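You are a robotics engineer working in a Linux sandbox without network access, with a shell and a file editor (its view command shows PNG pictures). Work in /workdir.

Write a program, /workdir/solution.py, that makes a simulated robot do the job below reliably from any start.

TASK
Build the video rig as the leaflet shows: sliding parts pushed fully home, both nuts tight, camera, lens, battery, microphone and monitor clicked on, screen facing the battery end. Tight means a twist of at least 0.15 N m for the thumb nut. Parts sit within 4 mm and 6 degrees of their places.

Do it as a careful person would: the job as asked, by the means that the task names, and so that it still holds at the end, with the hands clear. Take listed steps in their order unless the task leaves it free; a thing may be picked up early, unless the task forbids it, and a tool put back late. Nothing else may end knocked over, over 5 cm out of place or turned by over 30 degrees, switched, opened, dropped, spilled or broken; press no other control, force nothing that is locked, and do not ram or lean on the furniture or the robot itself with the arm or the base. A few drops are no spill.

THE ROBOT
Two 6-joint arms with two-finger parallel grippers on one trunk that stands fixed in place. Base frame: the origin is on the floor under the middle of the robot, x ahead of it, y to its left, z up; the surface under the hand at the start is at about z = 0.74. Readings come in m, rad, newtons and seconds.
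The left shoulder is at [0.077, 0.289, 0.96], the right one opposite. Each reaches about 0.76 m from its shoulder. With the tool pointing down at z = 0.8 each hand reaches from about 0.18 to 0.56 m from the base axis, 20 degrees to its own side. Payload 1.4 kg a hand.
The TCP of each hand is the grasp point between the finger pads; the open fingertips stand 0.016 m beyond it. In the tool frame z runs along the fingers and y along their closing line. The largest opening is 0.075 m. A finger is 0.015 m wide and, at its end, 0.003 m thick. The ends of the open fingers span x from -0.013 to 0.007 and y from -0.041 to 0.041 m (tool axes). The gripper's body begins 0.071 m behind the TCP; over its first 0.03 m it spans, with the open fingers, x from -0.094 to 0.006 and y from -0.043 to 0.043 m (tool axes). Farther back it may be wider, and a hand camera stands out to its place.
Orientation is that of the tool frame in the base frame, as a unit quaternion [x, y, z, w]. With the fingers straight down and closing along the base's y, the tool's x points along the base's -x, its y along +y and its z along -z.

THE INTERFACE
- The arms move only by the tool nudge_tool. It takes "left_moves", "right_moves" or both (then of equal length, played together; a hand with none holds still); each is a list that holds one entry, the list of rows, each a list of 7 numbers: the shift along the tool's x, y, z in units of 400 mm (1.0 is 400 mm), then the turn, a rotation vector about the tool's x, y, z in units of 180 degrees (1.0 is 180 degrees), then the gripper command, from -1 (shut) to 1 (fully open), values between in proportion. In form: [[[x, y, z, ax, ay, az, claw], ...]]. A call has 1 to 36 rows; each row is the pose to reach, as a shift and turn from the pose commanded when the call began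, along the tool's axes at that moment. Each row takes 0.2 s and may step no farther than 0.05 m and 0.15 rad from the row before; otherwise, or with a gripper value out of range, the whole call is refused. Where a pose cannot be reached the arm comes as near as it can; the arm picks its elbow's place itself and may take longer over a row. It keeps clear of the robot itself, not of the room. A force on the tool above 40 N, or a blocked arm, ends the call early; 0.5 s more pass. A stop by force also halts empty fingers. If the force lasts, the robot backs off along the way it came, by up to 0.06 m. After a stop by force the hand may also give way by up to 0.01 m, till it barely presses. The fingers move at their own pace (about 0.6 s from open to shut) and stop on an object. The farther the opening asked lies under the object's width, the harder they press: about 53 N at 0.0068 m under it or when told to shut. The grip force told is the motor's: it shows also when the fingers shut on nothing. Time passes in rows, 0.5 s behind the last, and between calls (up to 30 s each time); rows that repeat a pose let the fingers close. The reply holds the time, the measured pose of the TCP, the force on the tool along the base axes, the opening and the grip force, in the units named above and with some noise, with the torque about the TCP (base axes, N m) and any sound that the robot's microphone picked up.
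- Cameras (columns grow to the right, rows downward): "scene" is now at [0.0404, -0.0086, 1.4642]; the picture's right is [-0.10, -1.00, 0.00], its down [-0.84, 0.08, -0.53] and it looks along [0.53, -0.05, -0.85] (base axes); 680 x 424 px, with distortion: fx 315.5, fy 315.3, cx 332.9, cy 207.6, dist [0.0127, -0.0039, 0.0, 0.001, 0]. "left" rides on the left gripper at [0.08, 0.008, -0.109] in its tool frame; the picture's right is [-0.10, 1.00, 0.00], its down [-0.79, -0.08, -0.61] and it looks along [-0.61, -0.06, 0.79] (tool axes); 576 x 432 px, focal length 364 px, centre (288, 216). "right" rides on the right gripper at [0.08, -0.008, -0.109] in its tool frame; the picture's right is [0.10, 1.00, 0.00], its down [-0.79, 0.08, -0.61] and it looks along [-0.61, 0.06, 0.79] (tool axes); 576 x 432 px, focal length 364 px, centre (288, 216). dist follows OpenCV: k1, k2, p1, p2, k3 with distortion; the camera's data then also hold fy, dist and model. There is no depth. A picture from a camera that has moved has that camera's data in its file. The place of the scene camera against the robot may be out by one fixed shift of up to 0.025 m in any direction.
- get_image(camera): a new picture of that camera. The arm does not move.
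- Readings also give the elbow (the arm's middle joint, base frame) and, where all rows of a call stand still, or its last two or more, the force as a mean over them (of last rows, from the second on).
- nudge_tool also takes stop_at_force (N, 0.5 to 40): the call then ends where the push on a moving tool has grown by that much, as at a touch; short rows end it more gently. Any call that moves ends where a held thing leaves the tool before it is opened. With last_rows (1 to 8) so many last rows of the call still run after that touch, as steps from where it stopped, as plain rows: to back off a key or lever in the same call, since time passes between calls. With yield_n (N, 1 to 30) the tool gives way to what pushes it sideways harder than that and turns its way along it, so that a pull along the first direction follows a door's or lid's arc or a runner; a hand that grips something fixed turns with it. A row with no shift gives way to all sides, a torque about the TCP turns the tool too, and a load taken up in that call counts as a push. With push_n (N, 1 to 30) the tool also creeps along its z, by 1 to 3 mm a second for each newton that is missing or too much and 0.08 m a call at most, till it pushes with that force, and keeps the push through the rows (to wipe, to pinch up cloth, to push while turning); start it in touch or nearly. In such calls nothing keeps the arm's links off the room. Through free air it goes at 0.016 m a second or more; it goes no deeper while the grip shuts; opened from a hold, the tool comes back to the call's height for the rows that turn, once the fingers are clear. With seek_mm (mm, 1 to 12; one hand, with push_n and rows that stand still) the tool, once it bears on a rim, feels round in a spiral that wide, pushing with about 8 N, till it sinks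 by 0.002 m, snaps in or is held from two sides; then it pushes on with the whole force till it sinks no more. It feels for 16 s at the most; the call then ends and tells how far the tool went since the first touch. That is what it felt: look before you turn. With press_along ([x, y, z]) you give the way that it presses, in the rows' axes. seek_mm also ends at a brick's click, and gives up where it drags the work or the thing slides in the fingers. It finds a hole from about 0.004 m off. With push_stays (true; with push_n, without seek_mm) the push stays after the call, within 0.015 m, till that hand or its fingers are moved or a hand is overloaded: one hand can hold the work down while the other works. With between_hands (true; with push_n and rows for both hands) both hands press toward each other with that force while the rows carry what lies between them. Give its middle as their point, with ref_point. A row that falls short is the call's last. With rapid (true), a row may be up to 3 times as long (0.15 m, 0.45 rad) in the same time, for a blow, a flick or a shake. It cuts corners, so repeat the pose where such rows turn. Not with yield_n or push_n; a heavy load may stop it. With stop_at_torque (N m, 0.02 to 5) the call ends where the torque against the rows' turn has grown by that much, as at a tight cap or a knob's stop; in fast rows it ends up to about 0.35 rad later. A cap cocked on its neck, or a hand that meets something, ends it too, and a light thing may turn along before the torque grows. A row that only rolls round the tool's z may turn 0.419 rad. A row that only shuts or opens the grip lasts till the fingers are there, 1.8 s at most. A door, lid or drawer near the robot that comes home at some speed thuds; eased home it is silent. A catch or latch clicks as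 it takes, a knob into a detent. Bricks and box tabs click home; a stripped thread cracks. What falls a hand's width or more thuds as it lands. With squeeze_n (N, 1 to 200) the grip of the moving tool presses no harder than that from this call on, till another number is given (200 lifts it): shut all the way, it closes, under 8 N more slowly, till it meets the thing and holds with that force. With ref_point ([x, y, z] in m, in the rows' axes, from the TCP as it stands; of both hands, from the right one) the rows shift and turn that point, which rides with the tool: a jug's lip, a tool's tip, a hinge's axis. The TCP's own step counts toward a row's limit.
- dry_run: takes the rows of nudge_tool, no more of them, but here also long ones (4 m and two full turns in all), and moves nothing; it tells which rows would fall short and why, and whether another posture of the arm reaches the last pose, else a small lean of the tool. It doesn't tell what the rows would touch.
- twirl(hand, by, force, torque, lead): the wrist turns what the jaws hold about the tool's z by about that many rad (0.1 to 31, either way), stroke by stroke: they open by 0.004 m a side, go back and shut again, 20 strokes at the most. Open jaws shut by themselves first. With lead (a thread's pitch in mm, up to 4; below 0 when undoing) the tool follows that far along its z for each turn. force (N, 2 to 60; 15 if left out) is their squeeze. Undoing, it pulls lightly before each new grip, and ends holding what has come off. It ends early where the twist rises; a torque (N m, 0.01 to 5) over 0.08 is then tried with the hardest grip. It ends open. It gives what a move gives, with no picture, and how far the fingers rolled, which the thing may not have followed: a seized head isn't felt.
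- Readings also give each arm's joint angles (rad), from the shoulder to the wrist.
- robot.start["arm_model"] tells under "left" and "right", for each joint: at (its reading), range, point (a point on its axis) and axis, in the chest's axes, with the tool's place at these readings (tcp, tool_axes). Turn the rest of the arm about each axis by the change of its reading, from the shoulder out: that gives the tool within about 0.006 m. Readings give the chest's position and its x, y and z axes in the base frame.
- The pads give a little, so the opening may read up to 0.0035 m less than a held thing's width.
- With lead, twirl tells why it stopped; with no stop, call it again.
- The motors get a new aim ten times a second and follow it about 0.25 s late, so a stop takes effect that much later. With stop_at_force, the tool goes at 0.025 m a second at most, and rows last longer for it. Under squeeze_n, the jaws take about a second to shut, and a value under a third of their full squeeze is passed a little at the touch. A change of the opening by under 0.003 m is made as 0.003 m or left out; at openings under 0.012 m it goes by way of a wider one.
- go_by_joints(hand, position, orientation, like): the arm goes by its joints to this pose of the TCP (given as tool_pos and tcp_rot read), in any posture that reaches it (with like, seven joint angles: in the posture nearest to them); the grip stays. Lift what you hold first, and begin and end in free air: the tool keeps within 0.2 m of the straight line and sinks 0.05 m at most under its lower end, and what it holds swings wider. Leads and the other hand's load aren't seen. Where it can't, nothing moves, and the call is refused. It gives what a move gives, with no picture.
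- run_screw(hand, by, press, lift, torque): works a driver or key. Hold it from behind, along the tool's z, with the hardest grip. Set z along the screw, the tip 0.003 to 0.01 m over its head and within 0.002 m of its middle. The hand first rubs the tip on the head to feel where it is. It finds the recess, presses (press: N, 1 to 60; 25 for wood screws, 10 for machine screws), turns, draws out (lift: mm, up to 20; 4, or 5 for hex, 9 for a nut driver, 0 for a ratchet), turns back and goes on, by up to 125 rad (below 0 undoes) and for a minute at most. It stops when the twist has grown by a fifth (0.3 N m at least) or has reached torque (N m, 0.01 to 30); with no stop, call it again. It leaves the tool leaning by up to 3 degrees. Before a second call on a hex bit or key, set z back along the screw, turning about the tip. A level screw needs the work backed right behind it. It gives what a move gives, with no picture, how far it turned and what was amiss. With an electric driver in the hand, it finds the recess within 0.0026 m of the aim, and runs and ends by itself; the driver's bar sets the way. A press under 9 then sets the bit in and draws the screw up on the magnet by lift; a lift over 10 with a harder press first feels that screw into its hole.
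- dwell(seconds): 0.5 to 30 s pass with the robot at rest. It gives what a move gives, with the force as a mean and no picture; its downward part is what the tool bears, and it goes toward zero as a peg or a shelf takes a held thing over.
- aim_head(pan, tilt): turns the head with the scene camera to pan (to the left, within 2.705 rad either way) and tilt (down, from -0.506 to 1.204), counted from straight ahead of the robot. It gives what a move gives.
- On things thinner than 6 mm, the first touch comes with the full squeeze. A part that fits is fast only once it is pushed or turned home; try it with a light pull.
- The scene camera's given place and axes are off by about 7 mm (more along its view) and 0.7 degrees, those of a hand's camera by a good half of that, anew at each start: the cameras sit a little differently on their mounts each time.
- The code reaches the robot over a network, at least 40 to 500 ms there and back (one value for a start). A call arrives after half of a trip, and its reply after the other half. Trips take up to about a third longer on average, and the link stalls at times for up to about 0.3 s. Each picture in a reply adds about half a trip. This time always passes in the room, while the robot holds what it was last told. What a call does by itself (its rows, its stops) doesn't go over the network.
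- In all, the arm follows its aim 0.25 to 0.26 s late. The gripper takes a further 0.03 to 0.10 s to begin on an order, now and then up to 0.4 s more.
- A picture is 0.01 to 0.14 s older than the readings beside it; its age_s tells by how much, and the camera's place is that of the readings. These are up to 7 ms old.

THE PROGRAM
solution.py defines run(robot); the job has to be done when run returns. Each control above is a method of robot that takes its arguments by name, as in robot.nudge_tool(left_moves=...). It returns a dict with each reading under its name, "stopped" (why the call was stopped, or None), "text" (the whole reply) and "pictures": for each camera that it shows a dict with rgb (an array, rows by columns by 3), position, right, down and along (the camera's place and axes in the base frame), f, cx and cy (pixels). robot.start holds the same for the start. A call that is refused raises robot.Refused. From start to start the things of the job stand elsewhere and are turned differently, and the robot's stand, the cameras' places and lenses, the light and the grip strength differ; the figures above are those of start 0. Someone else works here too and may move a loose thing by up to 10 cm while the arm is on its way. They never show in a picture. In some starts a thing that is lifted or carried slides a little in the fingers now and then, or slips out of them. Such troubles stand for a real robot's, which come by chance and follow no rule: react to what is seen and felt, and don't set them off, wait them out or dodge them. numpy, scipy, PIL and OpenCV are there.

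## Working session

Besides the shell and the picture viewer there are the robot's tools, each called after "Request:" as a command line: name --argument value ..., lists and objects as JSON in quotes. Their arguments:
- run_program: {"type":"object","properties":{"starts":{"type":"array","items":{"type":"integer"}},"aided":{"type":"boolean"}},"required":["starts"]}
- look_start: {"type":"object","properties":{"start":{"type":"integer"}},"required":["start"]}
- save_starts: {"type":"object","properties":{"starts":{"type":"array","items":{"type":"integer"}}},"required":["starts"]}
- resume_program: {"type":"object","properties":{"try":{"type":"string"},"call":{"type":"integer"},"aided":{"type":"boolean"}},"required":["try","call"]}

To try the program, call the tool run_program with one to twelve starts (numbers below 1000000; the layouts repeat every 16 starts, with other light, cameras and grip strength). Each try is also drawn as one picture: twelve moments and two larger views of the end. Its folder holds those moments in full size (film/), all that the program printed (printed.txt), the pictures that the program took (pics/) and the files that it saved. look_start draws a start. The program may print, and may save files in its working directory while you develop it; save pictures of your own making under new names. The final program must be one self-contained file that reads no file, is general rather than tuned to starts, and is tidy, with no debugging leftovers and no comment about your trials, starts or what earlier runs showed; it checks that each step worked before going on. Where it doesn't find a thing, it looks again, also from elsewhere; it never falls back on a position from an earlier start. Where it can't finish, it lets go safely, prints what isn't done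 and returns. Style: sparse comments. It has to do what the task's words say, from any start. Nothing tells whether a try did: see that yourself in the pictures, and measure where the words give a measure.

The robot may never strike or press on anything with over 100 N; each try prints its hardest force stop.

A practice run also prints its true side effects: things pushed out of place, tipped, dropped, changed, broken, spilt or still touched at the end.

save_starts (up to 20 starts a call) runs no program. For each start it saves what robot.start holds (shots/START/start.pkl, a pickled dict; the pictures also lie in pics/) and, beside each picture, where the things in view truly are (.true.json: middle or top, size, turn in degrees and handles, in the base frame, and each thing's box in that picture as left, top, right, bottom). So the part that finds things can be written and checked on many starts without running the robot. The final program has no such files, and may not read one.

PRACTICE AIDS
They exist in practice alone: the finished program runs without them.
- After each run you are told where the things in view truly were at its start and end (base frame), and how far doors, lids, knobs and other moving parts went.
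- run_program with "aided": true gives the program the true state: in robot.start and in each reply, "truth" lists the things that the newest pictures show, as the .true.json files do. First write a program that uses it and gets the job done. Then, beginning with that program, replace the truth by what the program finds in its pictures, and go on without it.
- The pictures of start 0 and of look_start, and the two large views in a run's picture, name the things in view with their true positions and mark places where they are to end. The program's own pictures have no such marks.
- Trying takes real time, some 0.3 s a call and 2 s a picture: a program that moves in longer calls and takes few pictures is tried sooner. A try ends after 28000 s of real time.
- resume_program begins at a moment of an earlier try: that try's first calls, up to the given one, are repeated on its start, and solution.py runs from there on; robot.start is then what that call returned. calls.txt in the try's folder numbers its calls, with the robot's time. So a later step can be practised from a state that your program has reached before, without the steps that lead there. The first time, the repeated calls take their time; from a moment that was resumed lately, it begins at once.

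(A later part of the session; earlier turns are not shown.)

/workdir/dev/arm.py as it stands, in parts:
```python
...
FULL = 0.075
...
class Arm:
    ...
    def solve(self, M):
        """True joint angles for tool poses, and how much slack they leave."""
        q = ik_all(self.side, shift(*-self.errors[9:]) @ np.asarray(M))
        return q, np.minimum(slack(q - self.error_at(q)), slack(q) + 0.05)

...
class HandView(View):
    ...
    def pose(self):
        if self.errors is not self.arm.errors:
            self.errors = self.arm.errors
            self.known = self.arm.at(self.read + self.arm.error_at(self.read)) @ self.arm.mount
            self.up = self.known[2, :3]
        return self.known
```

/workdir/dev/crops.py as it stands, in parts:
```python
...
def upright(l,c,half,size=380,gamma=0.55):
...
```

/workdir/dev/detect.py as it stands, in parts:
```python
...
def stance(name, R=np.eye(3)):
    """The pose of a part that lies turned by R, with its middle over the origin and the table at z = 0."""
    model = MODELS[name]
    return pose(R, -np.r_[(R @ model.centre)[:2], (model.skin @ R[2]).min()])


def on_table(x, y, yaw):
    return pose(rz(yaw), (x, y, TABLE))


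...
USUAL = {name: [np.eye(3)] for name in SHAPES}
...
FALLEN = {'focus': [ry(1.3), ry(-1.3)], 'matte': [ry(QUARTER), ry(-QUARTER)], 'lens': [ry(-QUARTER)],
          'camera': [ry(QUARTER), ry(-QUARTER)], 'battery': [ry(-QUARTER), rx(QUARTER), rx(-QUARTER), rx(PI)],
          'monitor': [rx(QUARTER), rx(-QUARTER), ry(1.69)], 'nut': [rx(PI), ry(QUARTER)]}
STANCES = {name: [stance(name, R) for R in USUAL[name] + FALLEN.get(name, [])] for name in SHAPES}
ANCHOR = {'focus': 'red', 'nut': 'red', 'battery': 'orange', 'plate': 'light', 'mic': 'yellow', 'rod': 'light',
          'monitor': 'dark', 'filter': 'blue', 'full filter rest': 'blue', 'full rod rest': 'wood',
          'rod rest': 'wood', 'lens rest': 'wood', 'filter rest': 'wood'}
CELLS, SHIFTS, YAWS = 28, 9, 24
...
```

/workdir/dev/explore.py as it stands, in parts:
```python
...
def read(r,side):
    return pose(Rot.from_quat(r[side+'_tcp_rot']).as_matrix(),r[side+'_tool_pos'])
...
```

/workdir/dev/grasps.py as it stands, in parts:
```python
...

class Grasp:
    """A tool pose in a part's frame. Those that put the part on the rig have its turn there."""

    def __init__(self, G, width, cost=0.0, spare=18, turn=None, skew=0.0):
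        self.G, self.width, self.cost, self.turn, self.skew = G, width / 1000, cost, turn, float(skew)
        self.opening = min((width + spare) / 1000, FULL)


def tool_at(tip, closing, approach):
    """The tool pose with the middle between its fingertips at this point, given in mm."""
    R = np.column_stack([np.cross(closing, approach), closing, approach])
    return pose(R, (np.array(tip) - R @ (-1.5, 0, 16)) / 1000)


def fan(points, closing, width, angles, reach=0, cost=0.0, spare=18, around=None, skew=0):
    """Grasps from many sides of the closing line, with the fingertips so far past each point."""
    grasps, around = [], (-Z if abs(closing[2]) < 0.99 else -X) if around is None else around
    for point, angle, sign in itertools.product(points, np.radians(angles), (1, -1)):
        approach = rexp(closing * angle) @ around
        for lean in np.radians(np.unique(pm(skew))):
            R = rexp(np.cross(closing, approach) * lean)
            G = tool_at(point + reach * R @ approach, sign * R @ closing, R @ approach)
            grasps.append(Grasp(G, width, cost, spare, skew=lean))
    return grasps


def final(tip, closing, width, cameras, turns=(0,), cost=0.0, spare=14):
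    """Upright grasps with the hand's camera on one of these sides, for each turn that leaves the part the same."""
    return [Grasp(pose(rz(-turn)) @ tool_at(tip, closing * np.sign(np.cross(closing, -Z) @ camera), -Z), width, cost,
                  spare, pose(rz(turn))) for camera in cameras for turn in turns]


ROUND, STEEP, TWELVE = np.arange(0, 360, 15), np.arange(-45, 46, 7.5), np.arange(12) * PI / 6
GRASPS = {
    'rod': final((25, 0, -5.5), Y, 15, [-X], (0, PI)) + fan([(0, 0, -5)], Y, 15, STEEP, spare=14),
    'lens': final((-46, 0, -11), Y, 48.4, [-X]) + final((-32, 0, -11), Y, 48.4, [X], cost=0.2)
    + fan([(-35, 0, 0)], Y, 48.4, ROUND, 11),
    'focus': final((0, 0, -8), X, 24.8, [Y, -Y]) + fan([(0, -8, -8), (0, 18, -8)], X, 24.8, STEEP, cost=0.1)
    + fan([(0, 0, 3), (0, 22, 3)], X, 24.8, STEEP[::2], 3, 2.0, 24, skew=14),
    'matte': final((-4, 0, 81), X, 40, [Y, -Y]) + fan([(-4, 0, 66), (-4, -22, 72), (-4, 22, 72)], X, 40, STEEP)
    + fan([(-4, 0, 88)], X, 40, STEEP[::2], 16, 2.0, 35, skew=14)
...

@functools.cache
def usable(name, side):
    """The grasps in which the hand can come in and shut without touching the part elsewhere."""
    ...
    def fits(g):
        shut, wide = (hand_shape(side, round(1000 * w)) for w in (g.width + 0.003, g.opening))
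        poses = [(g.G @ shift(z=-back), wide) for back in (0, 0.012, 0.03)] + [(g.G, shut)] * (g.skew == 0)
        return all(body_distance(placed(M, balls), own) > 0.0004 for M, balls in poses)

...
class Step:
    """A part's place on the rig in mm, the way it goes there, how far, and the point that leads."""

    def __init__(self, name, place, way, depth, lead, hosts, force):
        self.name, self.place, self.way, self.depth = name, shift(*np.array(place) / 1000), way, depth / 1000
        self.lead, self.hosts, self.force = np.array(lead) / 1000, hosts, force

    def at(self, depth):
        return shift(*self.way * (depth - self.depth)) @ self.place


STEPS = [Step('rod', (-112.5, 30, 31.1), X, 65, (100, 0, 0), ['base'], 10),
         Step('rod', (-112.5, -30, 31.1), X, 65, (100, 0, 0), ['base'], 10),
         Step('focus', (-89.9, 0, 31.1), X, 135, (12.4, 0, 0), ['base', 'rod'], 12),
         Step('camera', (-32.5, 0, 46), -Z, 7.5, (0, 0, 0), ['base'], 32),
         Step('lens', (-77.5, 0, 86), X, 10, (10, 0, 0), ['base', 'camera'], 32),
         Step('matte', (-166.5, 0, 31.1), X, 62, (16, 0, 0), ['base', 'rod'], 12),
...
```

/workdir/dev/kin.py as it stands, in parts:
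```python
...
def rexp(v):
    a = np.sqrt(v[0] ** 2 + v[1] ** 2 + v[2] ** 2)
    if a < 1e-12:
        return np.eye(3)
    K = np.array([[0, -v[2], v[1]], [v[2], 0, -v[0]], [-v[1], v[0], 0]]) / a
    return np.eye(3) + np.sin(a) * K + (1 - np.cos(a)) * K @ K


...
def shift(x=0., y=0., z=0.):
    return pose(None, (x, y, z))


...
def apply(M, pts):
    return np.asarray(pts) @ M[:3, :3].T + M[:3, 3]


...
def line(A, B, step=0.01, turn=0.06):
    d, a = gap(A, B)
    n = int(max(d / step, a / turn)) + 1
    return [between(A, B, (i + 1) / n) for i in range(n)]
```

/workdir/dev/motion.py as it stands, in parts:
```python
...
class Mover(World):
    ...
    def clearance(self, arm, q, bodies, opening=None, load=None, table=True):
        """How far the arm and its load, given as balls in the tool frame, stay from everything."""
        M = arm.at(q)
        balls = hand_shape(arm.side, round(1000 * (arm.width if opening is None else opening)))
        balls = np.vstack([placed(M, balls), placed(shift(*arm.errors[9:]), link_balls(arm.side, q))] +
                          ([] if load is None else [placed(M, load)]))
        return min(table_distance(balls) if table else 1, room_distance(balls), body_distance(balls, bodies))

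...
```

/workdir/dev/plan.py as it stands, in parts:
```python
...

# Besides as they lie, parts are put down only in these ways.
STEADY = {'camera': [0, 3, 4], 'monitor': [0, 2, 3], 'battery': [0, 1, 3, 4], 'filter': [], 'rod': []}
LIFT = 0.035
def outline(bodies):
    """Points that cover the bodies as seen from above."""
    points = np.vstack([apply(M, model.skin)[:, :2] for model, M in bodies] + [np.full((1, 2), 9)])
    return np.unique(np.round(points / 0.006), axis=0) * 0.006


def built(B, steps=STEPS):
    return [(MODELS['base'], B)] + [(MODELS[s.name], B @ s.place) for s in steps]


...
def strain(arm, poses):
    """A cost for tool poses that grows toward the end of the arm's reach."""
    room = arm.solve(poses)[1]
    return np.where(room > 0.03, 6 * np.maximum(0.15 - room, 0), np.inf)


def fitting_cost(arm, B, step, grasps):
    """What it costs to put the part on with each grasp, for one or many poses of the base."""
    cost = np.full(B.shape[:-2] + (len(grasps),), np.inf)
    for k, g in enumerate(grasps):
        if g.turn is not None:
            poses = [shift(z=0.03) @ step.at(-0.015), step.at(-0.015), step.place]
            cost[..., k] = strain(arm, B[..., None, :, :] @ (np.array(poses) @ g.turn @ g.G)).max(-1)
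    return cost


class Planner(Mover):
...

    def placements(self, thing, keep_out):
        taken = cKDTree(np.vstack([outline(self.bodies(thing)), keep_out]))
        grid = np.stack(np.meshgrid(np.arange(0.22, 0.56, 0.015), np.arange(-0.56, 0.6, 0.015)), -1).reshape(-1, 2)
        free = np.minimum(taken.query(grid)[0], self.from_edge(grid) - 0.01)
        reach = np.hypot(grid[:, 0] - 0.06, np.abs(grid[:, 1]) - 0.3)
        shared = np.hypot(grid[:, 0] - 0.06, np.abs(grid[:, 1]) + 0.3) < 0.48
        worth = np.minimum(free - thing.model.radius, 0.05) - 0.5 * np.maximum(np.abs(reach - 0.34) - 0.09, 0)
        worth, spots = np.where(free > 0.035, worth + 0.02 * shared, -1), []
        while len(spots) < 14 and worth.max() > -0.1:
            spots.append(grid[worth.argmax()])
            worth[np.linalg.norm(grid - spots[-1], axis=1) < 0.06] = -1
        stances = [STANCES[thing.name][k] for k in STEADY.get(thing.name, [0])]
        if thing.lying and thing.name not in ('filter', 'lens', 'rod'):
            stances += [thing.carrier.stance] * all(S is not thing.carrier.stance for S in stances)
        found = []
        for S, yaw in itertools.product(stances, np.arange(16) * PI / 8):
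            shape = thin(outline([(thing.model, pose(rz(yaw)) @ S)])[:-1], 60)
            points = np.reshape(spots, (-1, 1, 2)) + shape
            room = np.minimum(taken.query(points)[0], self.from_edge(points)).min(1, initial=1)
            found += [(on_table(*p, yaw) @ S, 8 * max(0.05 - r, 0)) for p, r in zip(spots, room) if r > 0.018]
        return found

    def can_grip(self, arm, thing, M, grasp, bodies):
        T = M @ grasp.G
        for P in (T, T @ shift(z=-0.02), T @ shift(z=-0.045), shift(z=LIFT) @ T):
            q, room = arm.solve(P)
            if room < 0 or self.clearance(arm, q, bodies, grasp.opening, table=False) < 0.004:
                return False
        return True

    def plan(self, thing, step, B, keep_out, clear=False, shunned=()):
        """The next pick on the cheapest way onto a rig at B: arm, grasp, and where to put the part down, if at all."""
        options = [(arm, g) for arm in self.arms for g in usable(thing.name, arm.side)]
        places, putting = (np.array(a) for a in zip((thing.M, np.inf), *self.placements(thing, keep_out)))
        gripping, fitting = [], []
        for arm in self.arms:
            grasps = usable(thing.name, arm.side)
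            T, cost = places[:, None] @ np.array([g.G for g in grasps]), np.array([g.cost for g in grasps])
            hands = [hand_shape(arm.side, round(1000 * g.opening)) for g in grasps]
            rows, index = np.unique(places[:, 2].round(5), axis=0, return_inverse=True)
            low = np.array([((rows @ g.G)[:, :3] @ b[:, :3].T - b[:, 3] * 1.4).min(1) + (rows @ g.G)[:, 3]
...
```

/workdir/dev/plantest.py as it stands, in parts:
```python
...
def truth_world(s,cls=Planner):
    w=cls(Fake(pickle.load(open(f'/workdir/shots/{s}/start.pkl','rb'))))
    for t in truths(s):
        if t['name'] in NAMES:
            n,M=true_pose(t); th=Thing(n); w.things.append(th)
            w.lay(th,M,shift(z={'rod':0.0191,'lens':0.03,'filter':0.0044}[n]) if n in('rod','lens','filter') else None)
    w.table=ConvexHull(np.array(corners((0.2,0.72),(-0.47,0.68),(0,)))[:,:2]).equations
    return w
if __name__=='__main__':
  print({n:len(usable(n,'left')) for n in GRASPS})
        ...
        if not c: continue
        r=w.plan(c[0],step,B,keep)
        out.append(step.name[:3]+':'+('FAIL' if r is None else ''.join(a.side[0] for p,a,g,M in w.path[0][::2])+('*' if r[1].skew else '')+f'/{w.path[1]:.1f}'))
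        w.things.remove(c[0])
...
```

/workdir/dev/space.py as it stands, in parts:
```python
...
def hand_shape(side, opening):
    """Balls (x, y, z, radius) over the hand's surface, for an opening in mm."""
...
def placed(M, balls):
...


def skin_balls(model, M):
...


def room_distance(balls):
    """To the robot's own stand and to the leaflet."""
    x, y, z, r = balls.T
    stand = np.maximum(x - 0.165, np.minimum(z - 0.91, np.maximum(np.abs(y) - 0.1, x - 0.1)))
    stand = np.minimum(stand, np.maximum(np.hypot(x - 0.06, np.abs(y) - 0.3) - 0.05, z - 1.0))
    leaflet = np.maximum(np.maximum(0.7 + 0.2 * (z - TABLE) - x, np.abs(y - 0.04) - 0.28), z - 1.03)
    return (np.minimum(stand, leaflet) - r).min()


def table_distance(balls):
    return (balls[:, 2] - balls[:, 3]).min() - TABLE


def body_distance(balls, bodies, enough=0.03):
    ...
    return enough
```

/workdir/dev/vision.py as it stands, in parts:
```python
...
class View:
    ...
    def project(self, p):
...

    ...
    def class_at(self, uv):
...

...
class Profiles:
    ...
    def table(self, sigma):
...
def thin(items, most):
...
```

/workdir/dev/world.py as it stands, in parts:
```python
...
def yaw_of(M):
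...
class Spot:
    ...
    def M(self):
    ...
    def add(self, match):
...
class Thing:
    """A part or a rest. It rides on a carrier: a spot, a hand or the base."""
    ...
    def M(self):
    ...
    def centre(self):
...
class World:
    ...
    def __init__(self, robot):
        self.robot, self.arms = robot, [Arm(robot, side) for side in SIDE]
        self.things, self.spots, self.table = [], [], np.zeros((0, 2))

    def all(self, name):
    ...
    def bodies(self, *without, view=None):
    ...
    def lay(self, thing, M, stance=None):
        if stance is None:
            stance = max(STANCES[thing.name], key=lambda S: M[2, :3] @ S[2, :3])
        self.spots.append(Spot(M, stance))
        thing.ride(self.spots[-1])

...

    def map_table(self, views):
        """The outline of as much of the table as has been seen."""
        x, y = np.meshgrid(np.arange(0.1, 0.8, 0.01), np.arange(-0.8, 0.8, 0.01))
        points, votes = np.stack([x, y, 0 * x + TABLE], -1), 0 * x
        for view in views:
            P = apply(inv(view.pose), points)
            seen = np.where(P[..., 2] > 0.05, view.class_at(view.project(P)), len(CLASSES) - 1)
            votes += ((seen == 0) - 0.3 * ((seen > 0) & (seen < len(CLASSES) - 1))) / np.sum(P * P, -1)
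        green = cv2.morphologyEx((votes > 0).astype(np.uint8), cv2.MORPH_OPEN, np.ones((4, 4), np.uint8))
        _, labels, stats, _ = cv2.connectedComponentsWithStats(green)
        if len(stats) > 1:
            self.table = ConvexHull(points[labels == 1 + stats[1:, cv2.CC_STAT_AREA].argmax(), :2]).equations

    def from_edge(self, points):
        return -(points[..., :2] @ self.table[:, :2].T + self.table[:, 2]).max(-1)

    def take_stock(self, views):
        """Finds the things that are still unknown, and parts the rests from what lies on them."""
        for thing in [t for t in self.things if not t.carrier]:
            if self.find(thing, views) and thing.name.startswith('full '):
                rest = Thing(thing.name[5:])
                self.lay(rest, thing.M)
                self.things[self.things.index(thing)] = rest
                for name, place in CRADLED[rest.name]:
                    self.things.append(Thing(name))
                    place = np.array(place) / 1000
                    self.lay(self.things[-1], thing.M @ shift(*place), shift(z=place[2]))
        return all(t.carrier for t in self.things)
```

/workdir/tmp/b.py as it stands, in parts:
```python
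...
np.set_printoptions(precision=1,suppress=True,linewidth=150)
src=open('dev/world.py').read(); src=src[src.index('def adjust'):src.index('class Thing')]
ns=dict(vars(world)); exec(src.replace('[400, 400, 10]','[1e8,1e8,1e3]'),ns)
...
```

View /workdir/tmp/a.png

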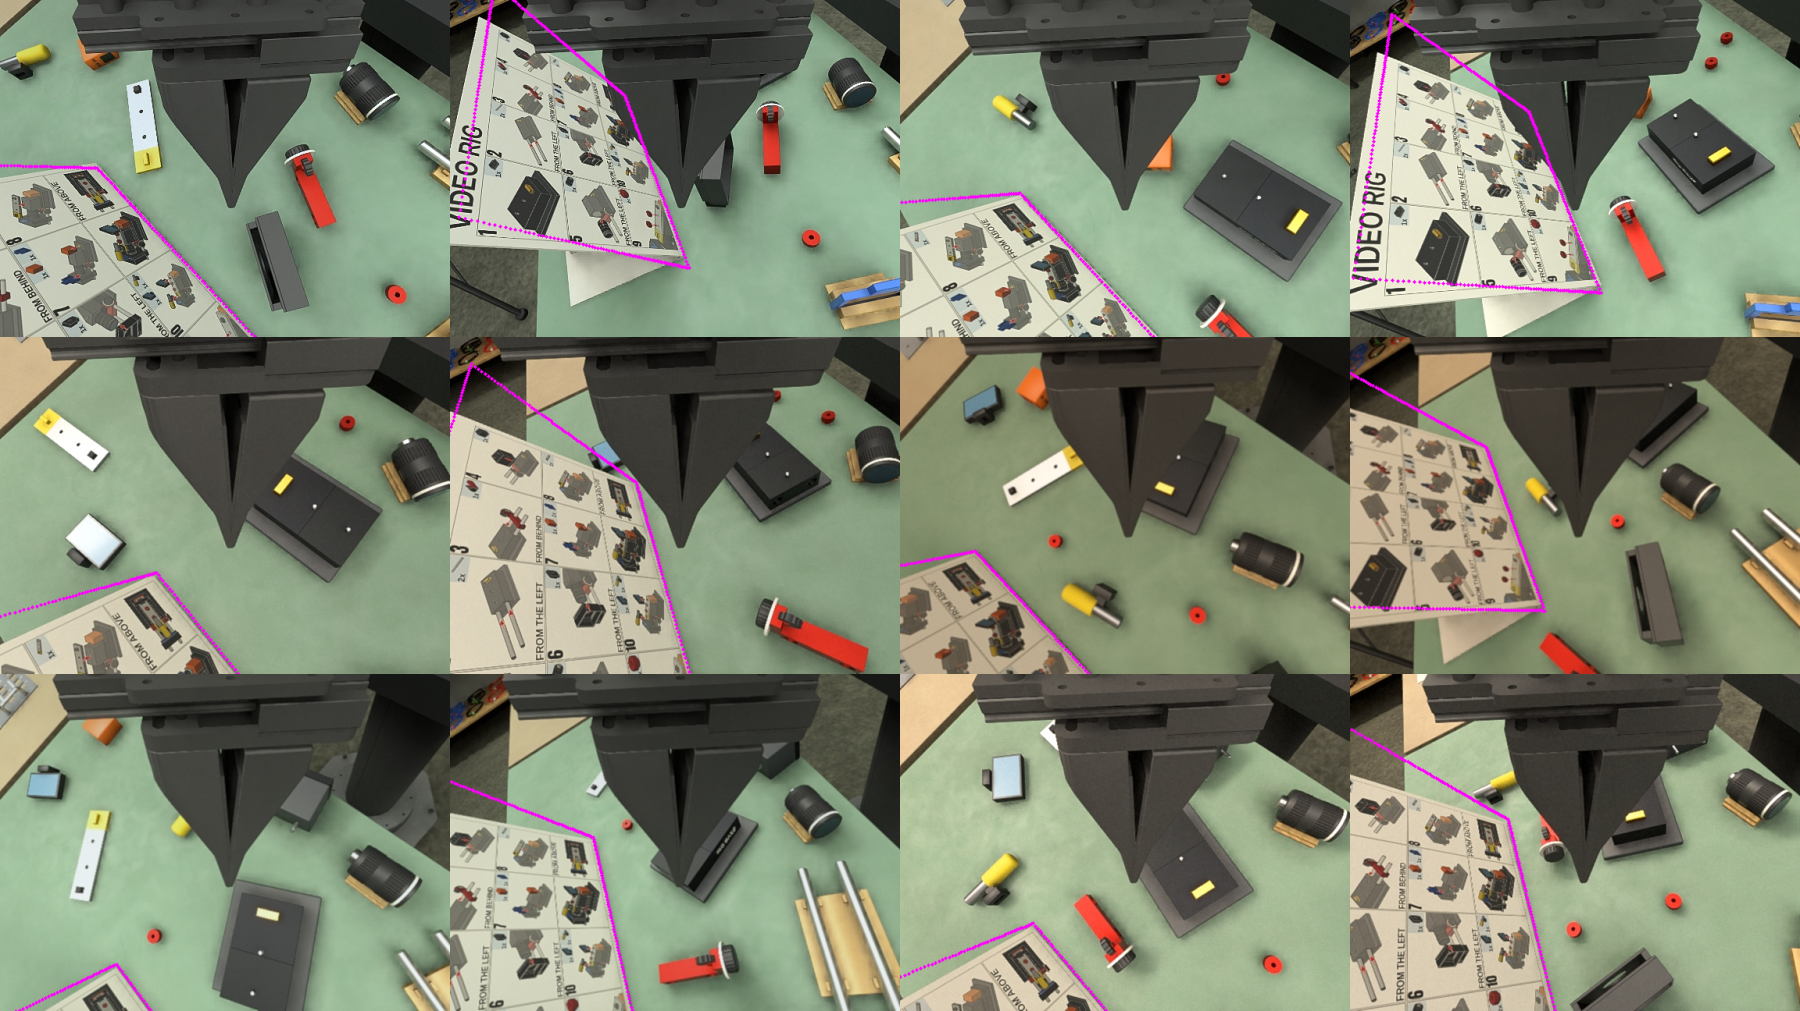

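```bash
cd /workdir/dev; export OMP_NUM_THREADS=1 OPENBLAS_NUM_THREADS=1
python - <<'E'
import re
s=open('space.py').read()
a=s.index('def room_distance'); b=s.index('def table_distance')
s=s[:a]+'''def stand_distance(balls):
    """To the robot's own slab, shoulders and pole, with the margin that it keeps from them."""
    x, y, z, r = balls.T
    slab = np.maximum(np.maximum(x - 0.161, np.abs(y) - 0.47), np.abs(z - 0.824) - 0.03)
    shoulders = np.maximum(np.hypot(x - 0.06, np.abs(y) - 0.3) - np.where(z > 0.92, 0.06, 0.04), z - 1.01)
    return (np.minimum(np.minimum(slab, shoulders), np.maximum(x - 0.09, np.abs(y) - 0.08)) - r).min()


def leaflet_distance(balls, foot):
    x, y, z = ((balls[:, :3] - foot[:3, 3]) @ foot[:3, :3]).T
    return (np.maximum(np.maximum(0.4 * z - 0.92 * x, np.abs(y) - 0.23), z - 0.3) - balls[:, 3]).min()


'''+s[b:]
open('space.py','w').write(s)
s=open('world.py').read()
a=s.index('    def map_table'); b=s.index('    def from_edge')
s=s[:a]+'''    def map_table(self, views):
        """The outline of as much of the table as has been seen, and the foot of the leaflet."""
        x, y = np.meshgrid(np.arange(0.1, 1.0, 0.01), np.arange(-0.8, 0.8, 0.01))
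        points, votes = np.stack([x, y, 0 * x + TABLE], -1), 0
        for view in views:
            P = apply(inv(view.pose), points)
            seen = np.where(P[..., 2] > 0.05, view.class_at(view.project(P)), len(CLASSES) - 1)
            votes = votes + np.eye(len(CLASSES))[seen] / np.sum(P * P, -1, keepdims=True)
        green, light = (votes[..., CLASSES.index(k)] / (votes[..., :-1].sum(-1) + 1) for k in ('table', 'light'))
        mask = cv2.morphologyEx((green > 0.23).astype(np.uint8), cv2.MORPH_OPEN, np.ones((4, 4), np.uint8))
        _, labels, stats, _ = cv2.connectedComponentsWithStats(mask)
        if len(stats) > 1:
            self.table = ConvexHull(points[labels == 1 + stats[1:, cv2.CC_STAT_AREA].argmax(), :2]).equations
        u, v = np.meshgrid(np.arange(-30, 31), np.arange(-30, 31))
        most = 0.8
        for yaw in np.radians(np.arange(-20, 21, 2)):
            behind, aside = u * np.cos(yaw) + v * np.sin(yaw), np.abs(v * np.cos(yaw) - u * np.sin(yaw))
            inside = (behind > 0) & (behind < 8) & (aside < 22)
            around = (np.abs(behind) < 4) & (aside < 26) & ~inside
            score = cv2.filter2D(light - green, -1, inside / inside.sum()) + cv2.filter2D(green, -1, around / around.sum())
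            if score.max() > most:
                most, self.leaflet = score.max(), on_table(x.flat[score.argmax()], y.flat[score.argmax()], yaw)

'''+s[b:]
s=s.replace("self.things, self.spots, self.table = [], [], np.zeros((0, 2))","self.things, self.spots, self.table, self.leaflet = [], [], np.zeros((1, 3)), on_table(0.55, 0.05, 0)")
open('world.py','w').write(s)
s=open('motion.py').read()
s=s.replace("""        return min(table_distance(balls) if table else 1, room_distance(balls), body_distance(balls, bodies))""",
"""        return min(table_distance(balls) if table else 1, stand_distance(balls), leaflet_distance(balls, self.leaflet),
                   body_distance(balls, bodies))""")
open('motion.py','w').write(s)
s=open('detect.py').read()
s=s.replace("""STANCES = {name: [stance(name, R) for R in USUAL[name] + FALLEN.get(name, [])] for name in SHAPES}
""","""STANCES = {name: [stance(name, R) for R in USUAL[name] + FALLEN.get(name, [])] for name in SHAPES}
for (name, place), *_ in CRADLED.values():
    STANCES[name].append(shift(-MODELS[name].centre[0], 0, place[2] / 1000))
""")
open('detect.py','w').write(s)
s=open('world.py').read()
s=s.replace("""                    place = np.array(place) / 1000
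                    self.lay(self.things[-1], thing.M @ shift(*place), shift(z=place[2]))
""","""                    self.lay(self.things[-1], thing.M @ shift(*np.array(place) / 1000), STANCES[name][-1])
""")
s=s.replace("stance = max(STANCES[thing.name], key=lambda S: M[2, :3] @ S[2, :3])","stance = max(STANCES[thing.name], key=lambda S: M[2, :3] @ S[2, :3] - abs(M[2, 3] - TABLE - S[2, 3]))")
open('world.py','w').write(s)

s=open('grasps.py').read()
a=s.index('class Grasp'); b=s.index('@functools.cache')
s=s[:a]+'''class Grasp:
    """A tool pose in a part's frame. Those that put the part on the rig have its turn there."""

    def __init__(self, G, width, cost=0.0, spare=18, turn=None, entry=None):
        self.G, self.width, self.cost, self.turn = G, width / 1000, cost, turn
        self.opening = min((width + spare) / 1000, FULL)
        # A skewed grasp begins at another pose, and the fingers swing the part into line.
        self.skewed, self.entry = entry is not None, G if entry is None else entry


def tool_at(tip, closing, approach):
    """The tool pose with the middle between its fingertips at this point, given in mm."""
    R = np.column_stack([np.cross(closing, approach), closing, approach])
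    return pose(R, (np.array(tip) - R @ (-1.5, 0, 16)) / 1000)


def fan(points, closing, width, angles, reach=0, cost=0.0, spare=18, around=None, skew=0):
    """Grasps from many sides of the closing line, with the fingertips so far past each point."""
    grasps, around = [], (-Z if abs(closing[2]) < 0.99 else -X) if around is None else around
    for point, angle, sign in itertools.product(points, np.radians(angles), (1, -1)):
        approach = rexp(closing * angle) @ around
        G = tool_at(point + reach * approach, sign * closing, approach)
        for lean in np.radians(np.unique(pm(skew))):
            R = rexp(np.cross(closing, approach) * lean)
            entry = tool_at(point + reach * R @ approach, sign * R @ closing, R @ approach) if skew else None
            grasps.append(Grasp(G, width, cost, spare, entry=entry))
    return grasps


def final(tip, closing, width, cameras, turns=(np.eye(3),), cost=0.0, spare=14, tilts=(0,)):
    """Grasps from above with the hand's camera on one of these sides, for each turn that leaves the part the same."""
    return [Grasp(pose(turn.T) @ tool_at(tip, closing * np.sign(np.cross(closing, -Z) @ camera),
                                         rexp(closing * np.radians(tilt)) @ -Z),
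                  width, cost + abs(tilt) / 80, spare, pose(turn))
            for camera in cameras for turn in turns for tilt in tilts]


def rolled(points, width, rolls, angles, reach, cost, spare=14):
    """Grasps from around a cylinder that lies along x."""
    return [g for a in np.radians(rolls) for g in fan(points, rx(a) @ Y, width, angles, reach, cost, spare, rx(a) @ -Z)]


ROUND, STEEP, TILTS = np.arange(0, 360, 15), np.arange(-45, 46, 7.5), (0, -12, 12, -24, 24)
BOTH, TWELVE = (np.eye(3), rz(PI)), [rz(k * PI / 6) for k in range(12)]
GRASPS = {
    'rod': final((25, 0, -5.5), Y, 15, [-X], BOTH) + fan([(0, 0, -5)], Y, 15, STEEP, spare=14)
    + rolled([(-76, 0, 0), (76, 0, 0)], 15, (-30, -15, 0, 15, 30), (0,), 8, 1.5),
    'lens': final((-46, 0, -11), Y, 48.4, [-X]) + final((-32, 0, -11), Y, 48.4, [X], cost=0.2)
    + final((-46, 0, -6), Y, 48.4, [-X], [rx(a) for a in (-0.45, -0.25, 0.25, 0.45)], 0.6)
    + fan([(-35, 0, 0)], Y, 48.4, ROUND, 11) + rolled([(-35, 0, 0)], 48.4, (-26, -14, 14, 26), (0,), 6, 0.6),
    'focus': final((0, 0, -8), X, 24.8, [Y, -Y], tilts=TILTS[:3])
    + fan([(0, -8, -8), (0, 18, -8)], X, 24.8, STEEP, cost=0.1)
    + fan([(0, 0, 3), (0, 22, 3)], X, 24.8, STEEP[::2], 3, 2.0, 24, skew=14),
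    'matte': final((-4, 0, 81), X, 40, [Y, -Y], tilts=TILTS)
    + fan([(-4, 0, 66), (-4, -22, 72), (-4, 22, 72)], X, 40, STEEP)
    + fan([(-4, 0, 88)], X, 40, STEEP[::2], 16, 2.0, 35, skew=14)
    + fan([(-4, 0, 90)], X, 40, STEEP[::2], 16, 3.0, 35, skew=28),
    'filter': final((0, 0, 83), X, 7.2, [Y, -Y], BOTH, tilts=(*TILTS, -36, 36)) + fan([(0, 0, 83)], X, 7.2, STEEP),
    'plate': final((0, 0, 2), Y, 44, [X, -X], tilts=TILTS)
    + fan([(0, 0, 2.5), (-20, 0, 2.5), (20, 0, 2.5)], Y, 44, STEEP, cost=0.1)
    + fan([(68, 0, 10.5)], X, 12, STEEP, cost=1.5) + fan([(-68, 0, 10.5)], X, 20, STEEP, cost=1.5),
    'battery': final((0, 0, 30), Y, 56, [X, -X], BOTH, tilts=TILTS) + final((0, 0, 35), X, 32, [Y, -Y], BOTH, 0.4)
    + fan([(0, 0, 30), (0, 0, 40)], Y, 56, ROUND, 12) + fan([(0, 0, 30)], X, 32, ROUND, 8)
    + fan([(0, 0, 30)], Z, 60, ROUND, 10, 0.2),
    'camera': final((0, 0, 35), Y, 58, [X, -X], spare=17) + fan([(0, 0, 38)], Y, 58, ROUND, 6)
    + fan([(0, 0, 35)], Z, 70, ROUND, 2, 1.0) + fan([(0, -6, 72.5), (0, 6, 72.5)], X, 55.7, STEEP * 1.5, cost=0.8),
    'mic': final((0, 0, 2), Y, 30, [X, -X], tilts=TILTS) + fan([(0, 0, 7)], X, 30, ROUND, 8, 0.2)
    + rolled([(26, 0, 36.3)], 19.8, ROUND, (-30, 0, 30), 5, 0.33)
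    + rolled([(26, 0, 36.3)], 19.8, ROUND, (-30, 0, 30), 9, 0.2)
    + rolled([(-20, 0, 36.3)], 28.8, ROUND, (-45, 0, 45), 9, 1.2),
    'monitor': final((0, 0, 42), X, 16, [Y, -Y], tilts=TILTS) + fan([(0, 0, 41)], X, 16, ROUND, 2)
    + fan([(-6, 0, 5), (8, 0, 2)], Y, 30, ROUND, cost=0.3)
    + fan([(-3, -16, 41), (-3, 16, 41), (-3, -25, 41), (-3, 25, 41)], Z, 54, STEEP * 1.5, cost=0.3, spare=16),
    'nut': [g for R in TWELVE for g in final((0, 0, 5), R @ Y, 22, [R @ X], TWELVE)]
    + [g for R in TWELVE[:6] for g in fan([(0, 0, 10)], R @ Y, 22, STEEP[::2], 6)],
}


'''+s[b:]
s=s.replace("poses = [(g.G @ shift(z=-back), wide) for back in (0, 0.012, 0.03)] + [(g.G, shut)] * (g.skew == 0)","poses = [(g.entry @ shift(z=-back), wide) for back in (0, 0.012, 0.03)] + [(g.G, shut)]")
open('grasps.py','w').write(s)

s=open('plan.py').read()
s=s.replace("poses = [shift(z=0.03) @ step.at(-0.015), step.at(-0.015), step.place]","poses = [shift(z=0.008) @ step.at(-0.015), step.place]")
a=s.index('    def placements')
s=s[:a]+'''    def placements(self, thing, keep_out):
        """Poses in which the part could be put down, with what they cost."""
        if thing.name in ('rod', 'filter'):
            rest = self.all(thing.name + ' rest')[0]
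            slots = [rest.M @ shift(*np.array(place) / 1000) for _, place in CRADLED[rest.name]]
            return [(M @ pose(R), 0.5) for M in slots for R in BOTH
                    if body_distance(skin_balls(thing.model, M), self.bodies(thing, rest)) > 0.005]
        taken = cKDTree(np.vstack([outline(self.bodies(thing)), keep_out]))
        grid = np.stack(np.meshgrid(np.arange(0.22, 0.56, 0.015), np.arange(-0.56, 0.6, 0.015)), -1).reshape(-1, 2)
        free = np.minimum(taken.query(grid)[0], self.margin(grid) - 0.01)
        reach = np.hypot(grid[:, 0] - 0.06, np.abs(grid[:, 1]) - 0.3)
        shared = np.hypot(grid[:, 0] - 0.06, np.abs(grid[:, 1]) + 0.3) < 0.48
        worth = np.minimum(free - thing.model.radius, 0.05) - 0.5 * np.maximum(np.abs(reach - 0.34) - 0.09, 0)
        worth, spots = np.where(free > 0.035, worth + 0.02 * shared, -1), []
        while len(spots) < 14 and worth.max() > -0.1:
            spots.append(grid[worth.argmax()])
            worth[np.linalg.norm(grid - spots[-1], axis=1) < 0.06] = -1
        found = []
        for k, yaw in itertools.product(STEADY.get(thing.name, [0]), np.arange(16) * PI / 8):
            S = STANCES[thing.name][k]
            shape = thin(outline([(thing.model, pose(rz(yaw)) @ S)])[:-1], 60)
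            points = np.reshape(spots, (-1, 1, 2)) + shape
            room = np.minimum(taken.query(points)[0], self.margin(points)).min(1, initial=1)
            found += [(on_table(*p, yaw) @ S, 8 * max(0.05 - r, 0)) for p, r in zip(spots, room) if r > 0.018]
        return found

    def can_grip(self, arm, thing, T, opening):
        """Whether the open hand gets to this pose and away from it. It may come close to the part's own rest."""
        others = [t for t in self.things if t is not thing and t.carrier]
        close = [t for t in others if t.name == thing.name + ' rest' or t.name == thing.name == 'rod']
        if body_distance(placed(T, hand_shape(arm.side, round(1000 * opening))), [(t.model, t.M) for t in close]) < 5e-4:
            return False
        for P in (T, T @ shift(z=-0.02), T @ shift(z=-0.045), shift(z=LIFT) @ T):
            q, room = arm.solve(P)
            if room < 0 or self.clearance(arm, q, self.bodies(thing, *close), opening, table=False) < 0.004:
                return False
        return True

    def plan(self, thing, step, B, keep_out, clear=False, shunned=()):
        """The cheapest way onto a rig at B, by its first leg: cost, arm, grasp and where to put the part down."""
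        options = [(arm, g) for arm in self.arms for g in usable(thing.name, arm.side)]
        places, putting = (np.array(a) for a in zip((thing.M, np.inf), *self.placements(thing, keep_out)))
        gripping, fitting = [], []
        for arm in self.arms:
            grasps = usable(thing.name, arm.side)
            T, cost = places[:, None] @ np.array([g.G for g in grasps]), np.array([g.cost for g in grasps])
            T[0] = thing.M @ np.array([g.entry for g in grasps])
            low = np.zeros(T.shape[:2])
            for k, g in enumerate(grasps):
                balls = hand_shape(arm.side, round(1000 * g.opening))
                rows, index = np.unique(T[:, k, 2].round(5), axis=0, return_inverse=True)
                low[:, k] = ((rows[:, :3] @ balls[:, :3].T - balls[:, 3] * 1.4).min(1) + rows[:, 3])[index]
            ok = (low > TABLE + 0.0012) & (T[..., 2, 2] < -0.2)
            c = np.full(ok.shape, np.inf)
            c[ok] = np.maximum(strain(arm, T[ok]), strain(arm, shift(z=LIFT) @ T[ok])) + 0.8 * (1 + T[ok][:, 2, 2])
            gripping.append(c + cost / 2)
            fitting.append(fitting_cost(arm, B, step, grasps) + cost / 2)
        gripping, fitting = np.hstack(gripping), np.hstack(fitting)
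        gripping[0] += [2.0 * shunned.count(o) for o in options]
        square = np.array([np.inf if g.skewed else 0 for _, g in options])
        rig, checked = built(B, STEPS[:STEPS.index(step)]), set()
        while True:
            to_go, legs = fitting, []
            for _ in range(4):
                onward = gripping + square + to_go
                through = gripping + (1 + putting + onward.min(1))[:, None]
                legs.append((through.min(0), through.argmin(0), onward.argmin(1)))
                to_go = np.minimum(fitting, legs[-1][0])
            total = gripping[0] + (legs[-1][0] if clear else to_go)
            k = total.argmin()
            if not np.isfinite(total[k]):
                return np.inf, None, None, None
            path = [(0, k)]
            for cost, place, pick in legs[::-1]:
                if cost[k] < fitting[k] or clear and len(path) == 1:
                    path += [(place[k], k), (place[k], pick[place[k]])]
                    k = path[-1][1]
            for p, k in [leg for leg in path + [(-1, k)] if leg not in checked]:
                checked.add((p, k))
                arm, g = options[k]
                if p < 0:
                    q = arm.solve(B @ step.at(step.held) @ g.turn @ g.G)[0]
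                    if self.clearance(arm, q, rig, g.width + 0.006) < 0.0005:
                        fitting[k] = np.inf
                        break
                elif not self.can_grip(arm, thing, places[p] @ (g.G if p else g.entry), g.opening):
                    gripping[p, k] = np.inf
                    break
            else:
                self.path = [(p, *options[k], places[p]) for p, k in path]
                return total.min(), *options[path[0][1]], places[path[1][0]] if len(path) > 1 else None
'''
s=s.replace("""# Besides as they lie, parts are put down only in these ways.
STEADY = {'camera': [0, 3, 4], 'monitor': [0, 2, 3], 'battery': [0, 1, 3, 4], 'filter': [], 'rod': []}""","""# The stances in which parts are put down, where not only upright.
STEADY = {'camera': [0, 1, 2, 3, 4], 'monitor': [0, 1, 2, 3], 'battery': [0, 1, 2, 3, 4], 'mic': [0, 1, 2]}""")
open('plan.py','w').write(s)
s=open('world.py').read()
a=s.index('    def from_edge'); b=s.index('    def take_stock')
s=s[:a]+'''    def margin(self, points):
        """How far points of the table are from its edges and from the leaflet."""
        p = (points - self.leaflet[:2, 3]) @ self.leaflet[:2, :2]
        return np.minimum(-(points @ self.table[:, :2].T + self.table[:, 2]).max(-1),
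                          np.maximum(-p[..., 0], np.abs(p[..., 1]) - 0.23))

'''+s[b:]
open('world.py','w').write(s)
s=open('grasps.py').read()
s=s.replace('''    """A part's place on the rig in mm, the way it goes there, how far, and the point that leads."""

    def __init__(self, name, place, way, depth, lead, hosts, force):''','''    """A part's place on the rig in mm, the way it goes there, how far, and the point that leads."""

    def __init__(self, name, place, way, depth, lead, hosts, force, held=None):''')
s=s.replace("        self.lead, self.hosts, self.force = np.array(lead) / 1000, hosts, force\n","        self.lead, self.hosts, self.force = np.array(lead) / 1000, hosts, force\n        self.held = (held or depth) / 1000\n")
s=s.replace("(100, 0, 0), ['base'], 10)","(100, 0, 0), ['base'], 10, 42)").replace("['base', 'rod'], 12),\n         Step('camera'","['base', 'rod'], 12, 115),\n         Step('camera'")
open('grasps.py','w').write(s)
s=open('plantest.py').read()
s=s.replace("w.lay(th,M,shift(z={'rod':0.0191,'lens':0.03,'filter':0.0044}[n]) if n in('rod','lens','filter') else None)","w.lay(th,M)")
s=s.replace("    return w\n","""    w.leaflet=on_table(*{0:(.75,.15),1:(.61,.03),2:(.67,.12),3:(.67,.18),4:(.61,.19),5:(.69,.06),6:(.62,.06),7:(.72,.01),8:(.64,-.06),9:(.68,-.05),10:(.74,0),11:(.55,-.07),12:(.66,0),13:(.67,-.06),14:(.62,-.07),15:(.56,0)}[s],0)
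    for f in w.all('filter'):
        if not w.all('filter rest'): w.things.append(Thing('filter rest')); w.lay(w.things[-1],f.M@shift(z=-0.0044))
    return w
""")
s=s.replace("""('FAIL' if r is None else ''.join(a.side[0] for p,a,g,M in w.path[0][::2])+('*' if r[1].skew else '')+f'/{w.path[1]:.1f}')""","""('FAIL' if r[1] is None else ''.join(a.side[0] for p,a,g,M in w.path[::2])+('*' if r[2].skewed else '')+f'/{r[0]:.1f}')""")
s=s.replace("        r=w.plan(c[0],step,B,keep)\n","        c.sort(key=lambda t:w.plan(t,step,B,keep)[0]); r=w.plan(c[0],step,B,keep)\n")
open('plantest.py','w').write(s)
E
timeout 550 python plantest.py 0 1 2 3 4 5 6 7 8 9 10 11 12 13 14 15
```

```text
{'rod': 48, 'lens': 62, 'focus': 88, 'matte': 144, 'filter': 54, 'plate': 140, 'battery': 216, 'camera': 114, 'mic': 258, 'monitor': 126, 'nut': 228}
0 5 rod:l/0.0 rod:l/0.0 foc:ll/1.2 cam:rrr/3.9 len:l/0.0 mat:l/0.4 bat:rr/1.5 pla:rr/1.3 nut:r/0.0 nut:rr/1.5 mic:rr/2.1 mon:rrr/3.2
1 4 rod:l/0.0 rod:ll/3.1 foc:l/0.0 cam:rr/2.4 len:l/0.6 mat:l/0.0 bat:rrr/2.5 fil:l/0.2 pla:r/0.0 nut:l/0.0 nut:r/0.0 mic:rl/2.2 mon:rrr/3.3
2 4 rod:l/0.0 rod:l/0.0 foc:l/0.2 cam:rr/2.3 len:l/0.0 mat:l/0.5 bat:rrr/2.5 fil:l/0.2 pla:rr/2.7 nut:r/0.0 nut:r/0.0 mic:rr/2.1 mon:rrr/3.2
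3 4 rod:l/0.0 rod:l/0.0 foc:rl/1.6 cam:ll/2.3 len:l/0.0 mat:l/0.4 bat:rrr/2.5 fil:l/0.2 pla:r/0.0 nut:l/0.0 nut:lr/1.2 mic:FAIL mon:rrr/3.2
4 4 rod:l/0.0 rod:l/0.0 foc:ll/1.0 cam:rr/2.3 len:l/0.6 mat:l/0.0 bat:rrr/2.5 fil:l/0.4 pla:r/0.0 nut:l/0.0 nut:l/0.0 mic:rr/2.1 mon:rrrr/5.1
5 4 rod:l/0.0 rod:l/0.0 foc:rll/2.7 cam:lll/3.9 len:l/0.0 mat:l/0.0 bat:rr/1.5 fil:l/0.2 pla:r/0.4 nut:r/0.0 nut:lr/1.2 mic:rr/2.1 mon:rrr/3.2
6 4 rod:l/0.0 rod:l/0.0 foc:l/0.0 cam:ll/2.3 len:l/0.7 mat:l/0.6 bat:rr/1.7 fil:l/0.2 pla:r/0.0 nut:l/0.0 mic:rrl/3.3 mon:rrr/3.3
7 4 rod:l/0.0 rod:l/0.0 foc:ll*/3.2 cam:ll/2.3 len:l/0.0 mat:l/0.0 bat:rr/1.5 fil:l/0.2 pla:rr/1.1 nut:l/0.0 nut:rr/1.2 mic:lll/3.5 mon:rrr/3.2
8 4 rod:l/0.0 rod:l/0.0 foc:l/0.0 cam:rrr/3.9 len:l/0.0 mat:l/0.0 bat:rrr/2.5 fil:l/0.2 pla:r/0.0 nut:l/0.0 nut:l/0.0 mic:rr/2.1 mon:rrrr/4.6
9 4 rod:l/0.0 rod:l/0.0 foc:l/0.2 cam:lll/3.9 len:l/0.0 mat:ll*/4.5 bat:rr/1.5 fil:l/0.2 pla:r/0.0 nut:l/0.0 nut:r/0.6 mic:rr/2.3 mon:rrr/3.2
10 4 rod:l/0.0 rod:l/0.0 foc:ll/1.8 cam:rrr/3.9 len:l/0.0 mat:l/0.0 bat:rrr/2.5 fil:l/0.2 pla:r/0.0 nut:lr/1.2 nut:lr/1.3 mic:rr/2.1 mon:rrr/3.2
11 4 rod:l/0.0 rod:l/0.0 foc:ll/1.0 cam:r/0.0 len:l/0.6 mat:ll*/4.1 bat:rlr/2.5 fil:l/0.2 pla:r/0.0 nut:l/0.0 mic:rll/3.3 mon:rrr/3.3
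12 5 rod:l/0.0 rod:l/0.0 foc:l/0.2 cam:rrr/3.9 len:l/0.0 mat:l/0.0 bat:rrr/2.5 fil:l/0.2 pla:rr/1.0 nut:r/0.0 nut:r/0.0 mic:rll/3.2 mon:rrr/3.2
13 5 rod:l/0.0 rod:l/0.0 foc:l/0.0 cam:rr/2.3 len:l/0.0 mat:ll/1.2 bat:rr/1.5 fil:l/0.2 pla:rr/1.0 nut:l/0.0 nut:ll/1.2 mic:rll/3.5 mon:rrr/3.2
14 5 rod:l/0.0 rod:l/0.0 foc:ll/1.0 cam:rrr/3.9 len:FAIL mat:l/0.4 bat:rrr/2.5 fil:l/0.2 pla:r/0.8 nut:r/0.0 nut:rr/1.1 mic:rr/2.6 mon:rrr/3.3
15 4 rod:l/0.0 rod:l/0.0 foc:l/0.2 cam:FAIL len:l/0.0 mat:l/0.4 bat:rrr/2.5 fil:l/0.2 pla:r/0.0 nut:l/0.0 nut:r/0.1 mic:rr/2.1 mon:rrr/3.2
```

```bash
cd /workdir/dev; export OMP_NUM_THREADS=1 OPENBLAS_NUM_THREADS=1; cat > /tmp/diag.py <<'E'
import sys; sys.path.insert(0,'/workdir/dev')
from plantest import *
np.set_printoptions(precision=3,suppress=True)
for s,name,i in [(3,'mic',0),(14,'lens',0),(15,'camera',0)]:
    w=truth_world(s); w.things=[t for t in w.things if t.name!='base']
    order=[st.name for st in STEPS]
    t=w.all(name)[i]
    w.things=[o for o in w.things if o.name not in order[:order.index(name)]]
    print(s,name,t.centre,round(np.degrees(yaw_of(t.carrier.P))))
    for arm in w.arms:
        res=[]
        for g in usable(name,arm.side):
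            T=t.M@g.entry
            if T[2,2]>-0.2: continue
            q,room=arm.solve(T); r2=arm.solve(shift(z=LIFT)@T)[1]
            balls=placed(T,hand_shape(arm.side,round(1000*g.opening)))
            low=table_distance(balls)
            if low<0 or room<-0.9: continue
            st=min(stand_distance(placed(P,hand_shape(arm.side,round(1000*g.opening)))) for P in (T,T@shift(z=-0.045),shift(z=LIFT)@T))
            res.append(np.array((min(room,r2),low,st,body_distance(balls,w.bodies(t)),np.degrees(np.arccos(-T[2,2])),np.argmin(np.minimum(q-Q_MIN,Q_MAX-q)),g.width)))
        res.sort(key=lambda r:-min(r[0]/10,r[2])); print('  ',arm.side,*res[:5],sep='\n    ')
E
python /tmp/diag.py
```

```text
3 mic [ 0.658 -0.128  0.755] -3
  
    left
  
    right
14 lens [0.194 0.047 0.77 ] -89
  
    left
    [ 0.528  0.01  -0.     0.    26.     3.     0.048]
    [ 0.544  0.01  -0.     0.    25.783  3.     0.048]
    [ 0.696  0.016 -0.002  0.005 14.324  3.     0.048]
    [ 0.687  0.016 -0.003  0.005 14.     3.     0.048]
    [ 0.839  0.019 -0.02   0.008  0.     2.     0.048]
  
    right
    [ 0.327  0.01  -0.     0.    26.     3.     0.048]
    [ 0.492  0.016 -0.004  0.005 14.     3.     0.048]
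    [ 0.577  0.019 -0.022  0.008  0.     3.     0.048]
    [ 0.734  0.019 -0.022  0.01  15.     2.     0.048]
    [ 0.569  0.019 -0.022  0.01   0.     3.     0.048]
15 camera [ 0.217 -0.305  0.769] 95
  
    left
    [ 0.376  0.027 -0.019  0.009 45.     1.     0.07 ]
  
    right
    [ 0.223  0.003  0.08  -0.009 45.     3.     0.056]
    [ 0.192  0.015  0.08  -0.012 45.     3.     0.056]
    [-0.025  0.027 -0.011  0.03  30.     5.     0.07 ]
    [ 0.531  0.027 -0.011  0.03  30.     2.     0.07 ]
    [ 0.379  0.027 -0.011  0.03  15.     2.     0.07 ]
```

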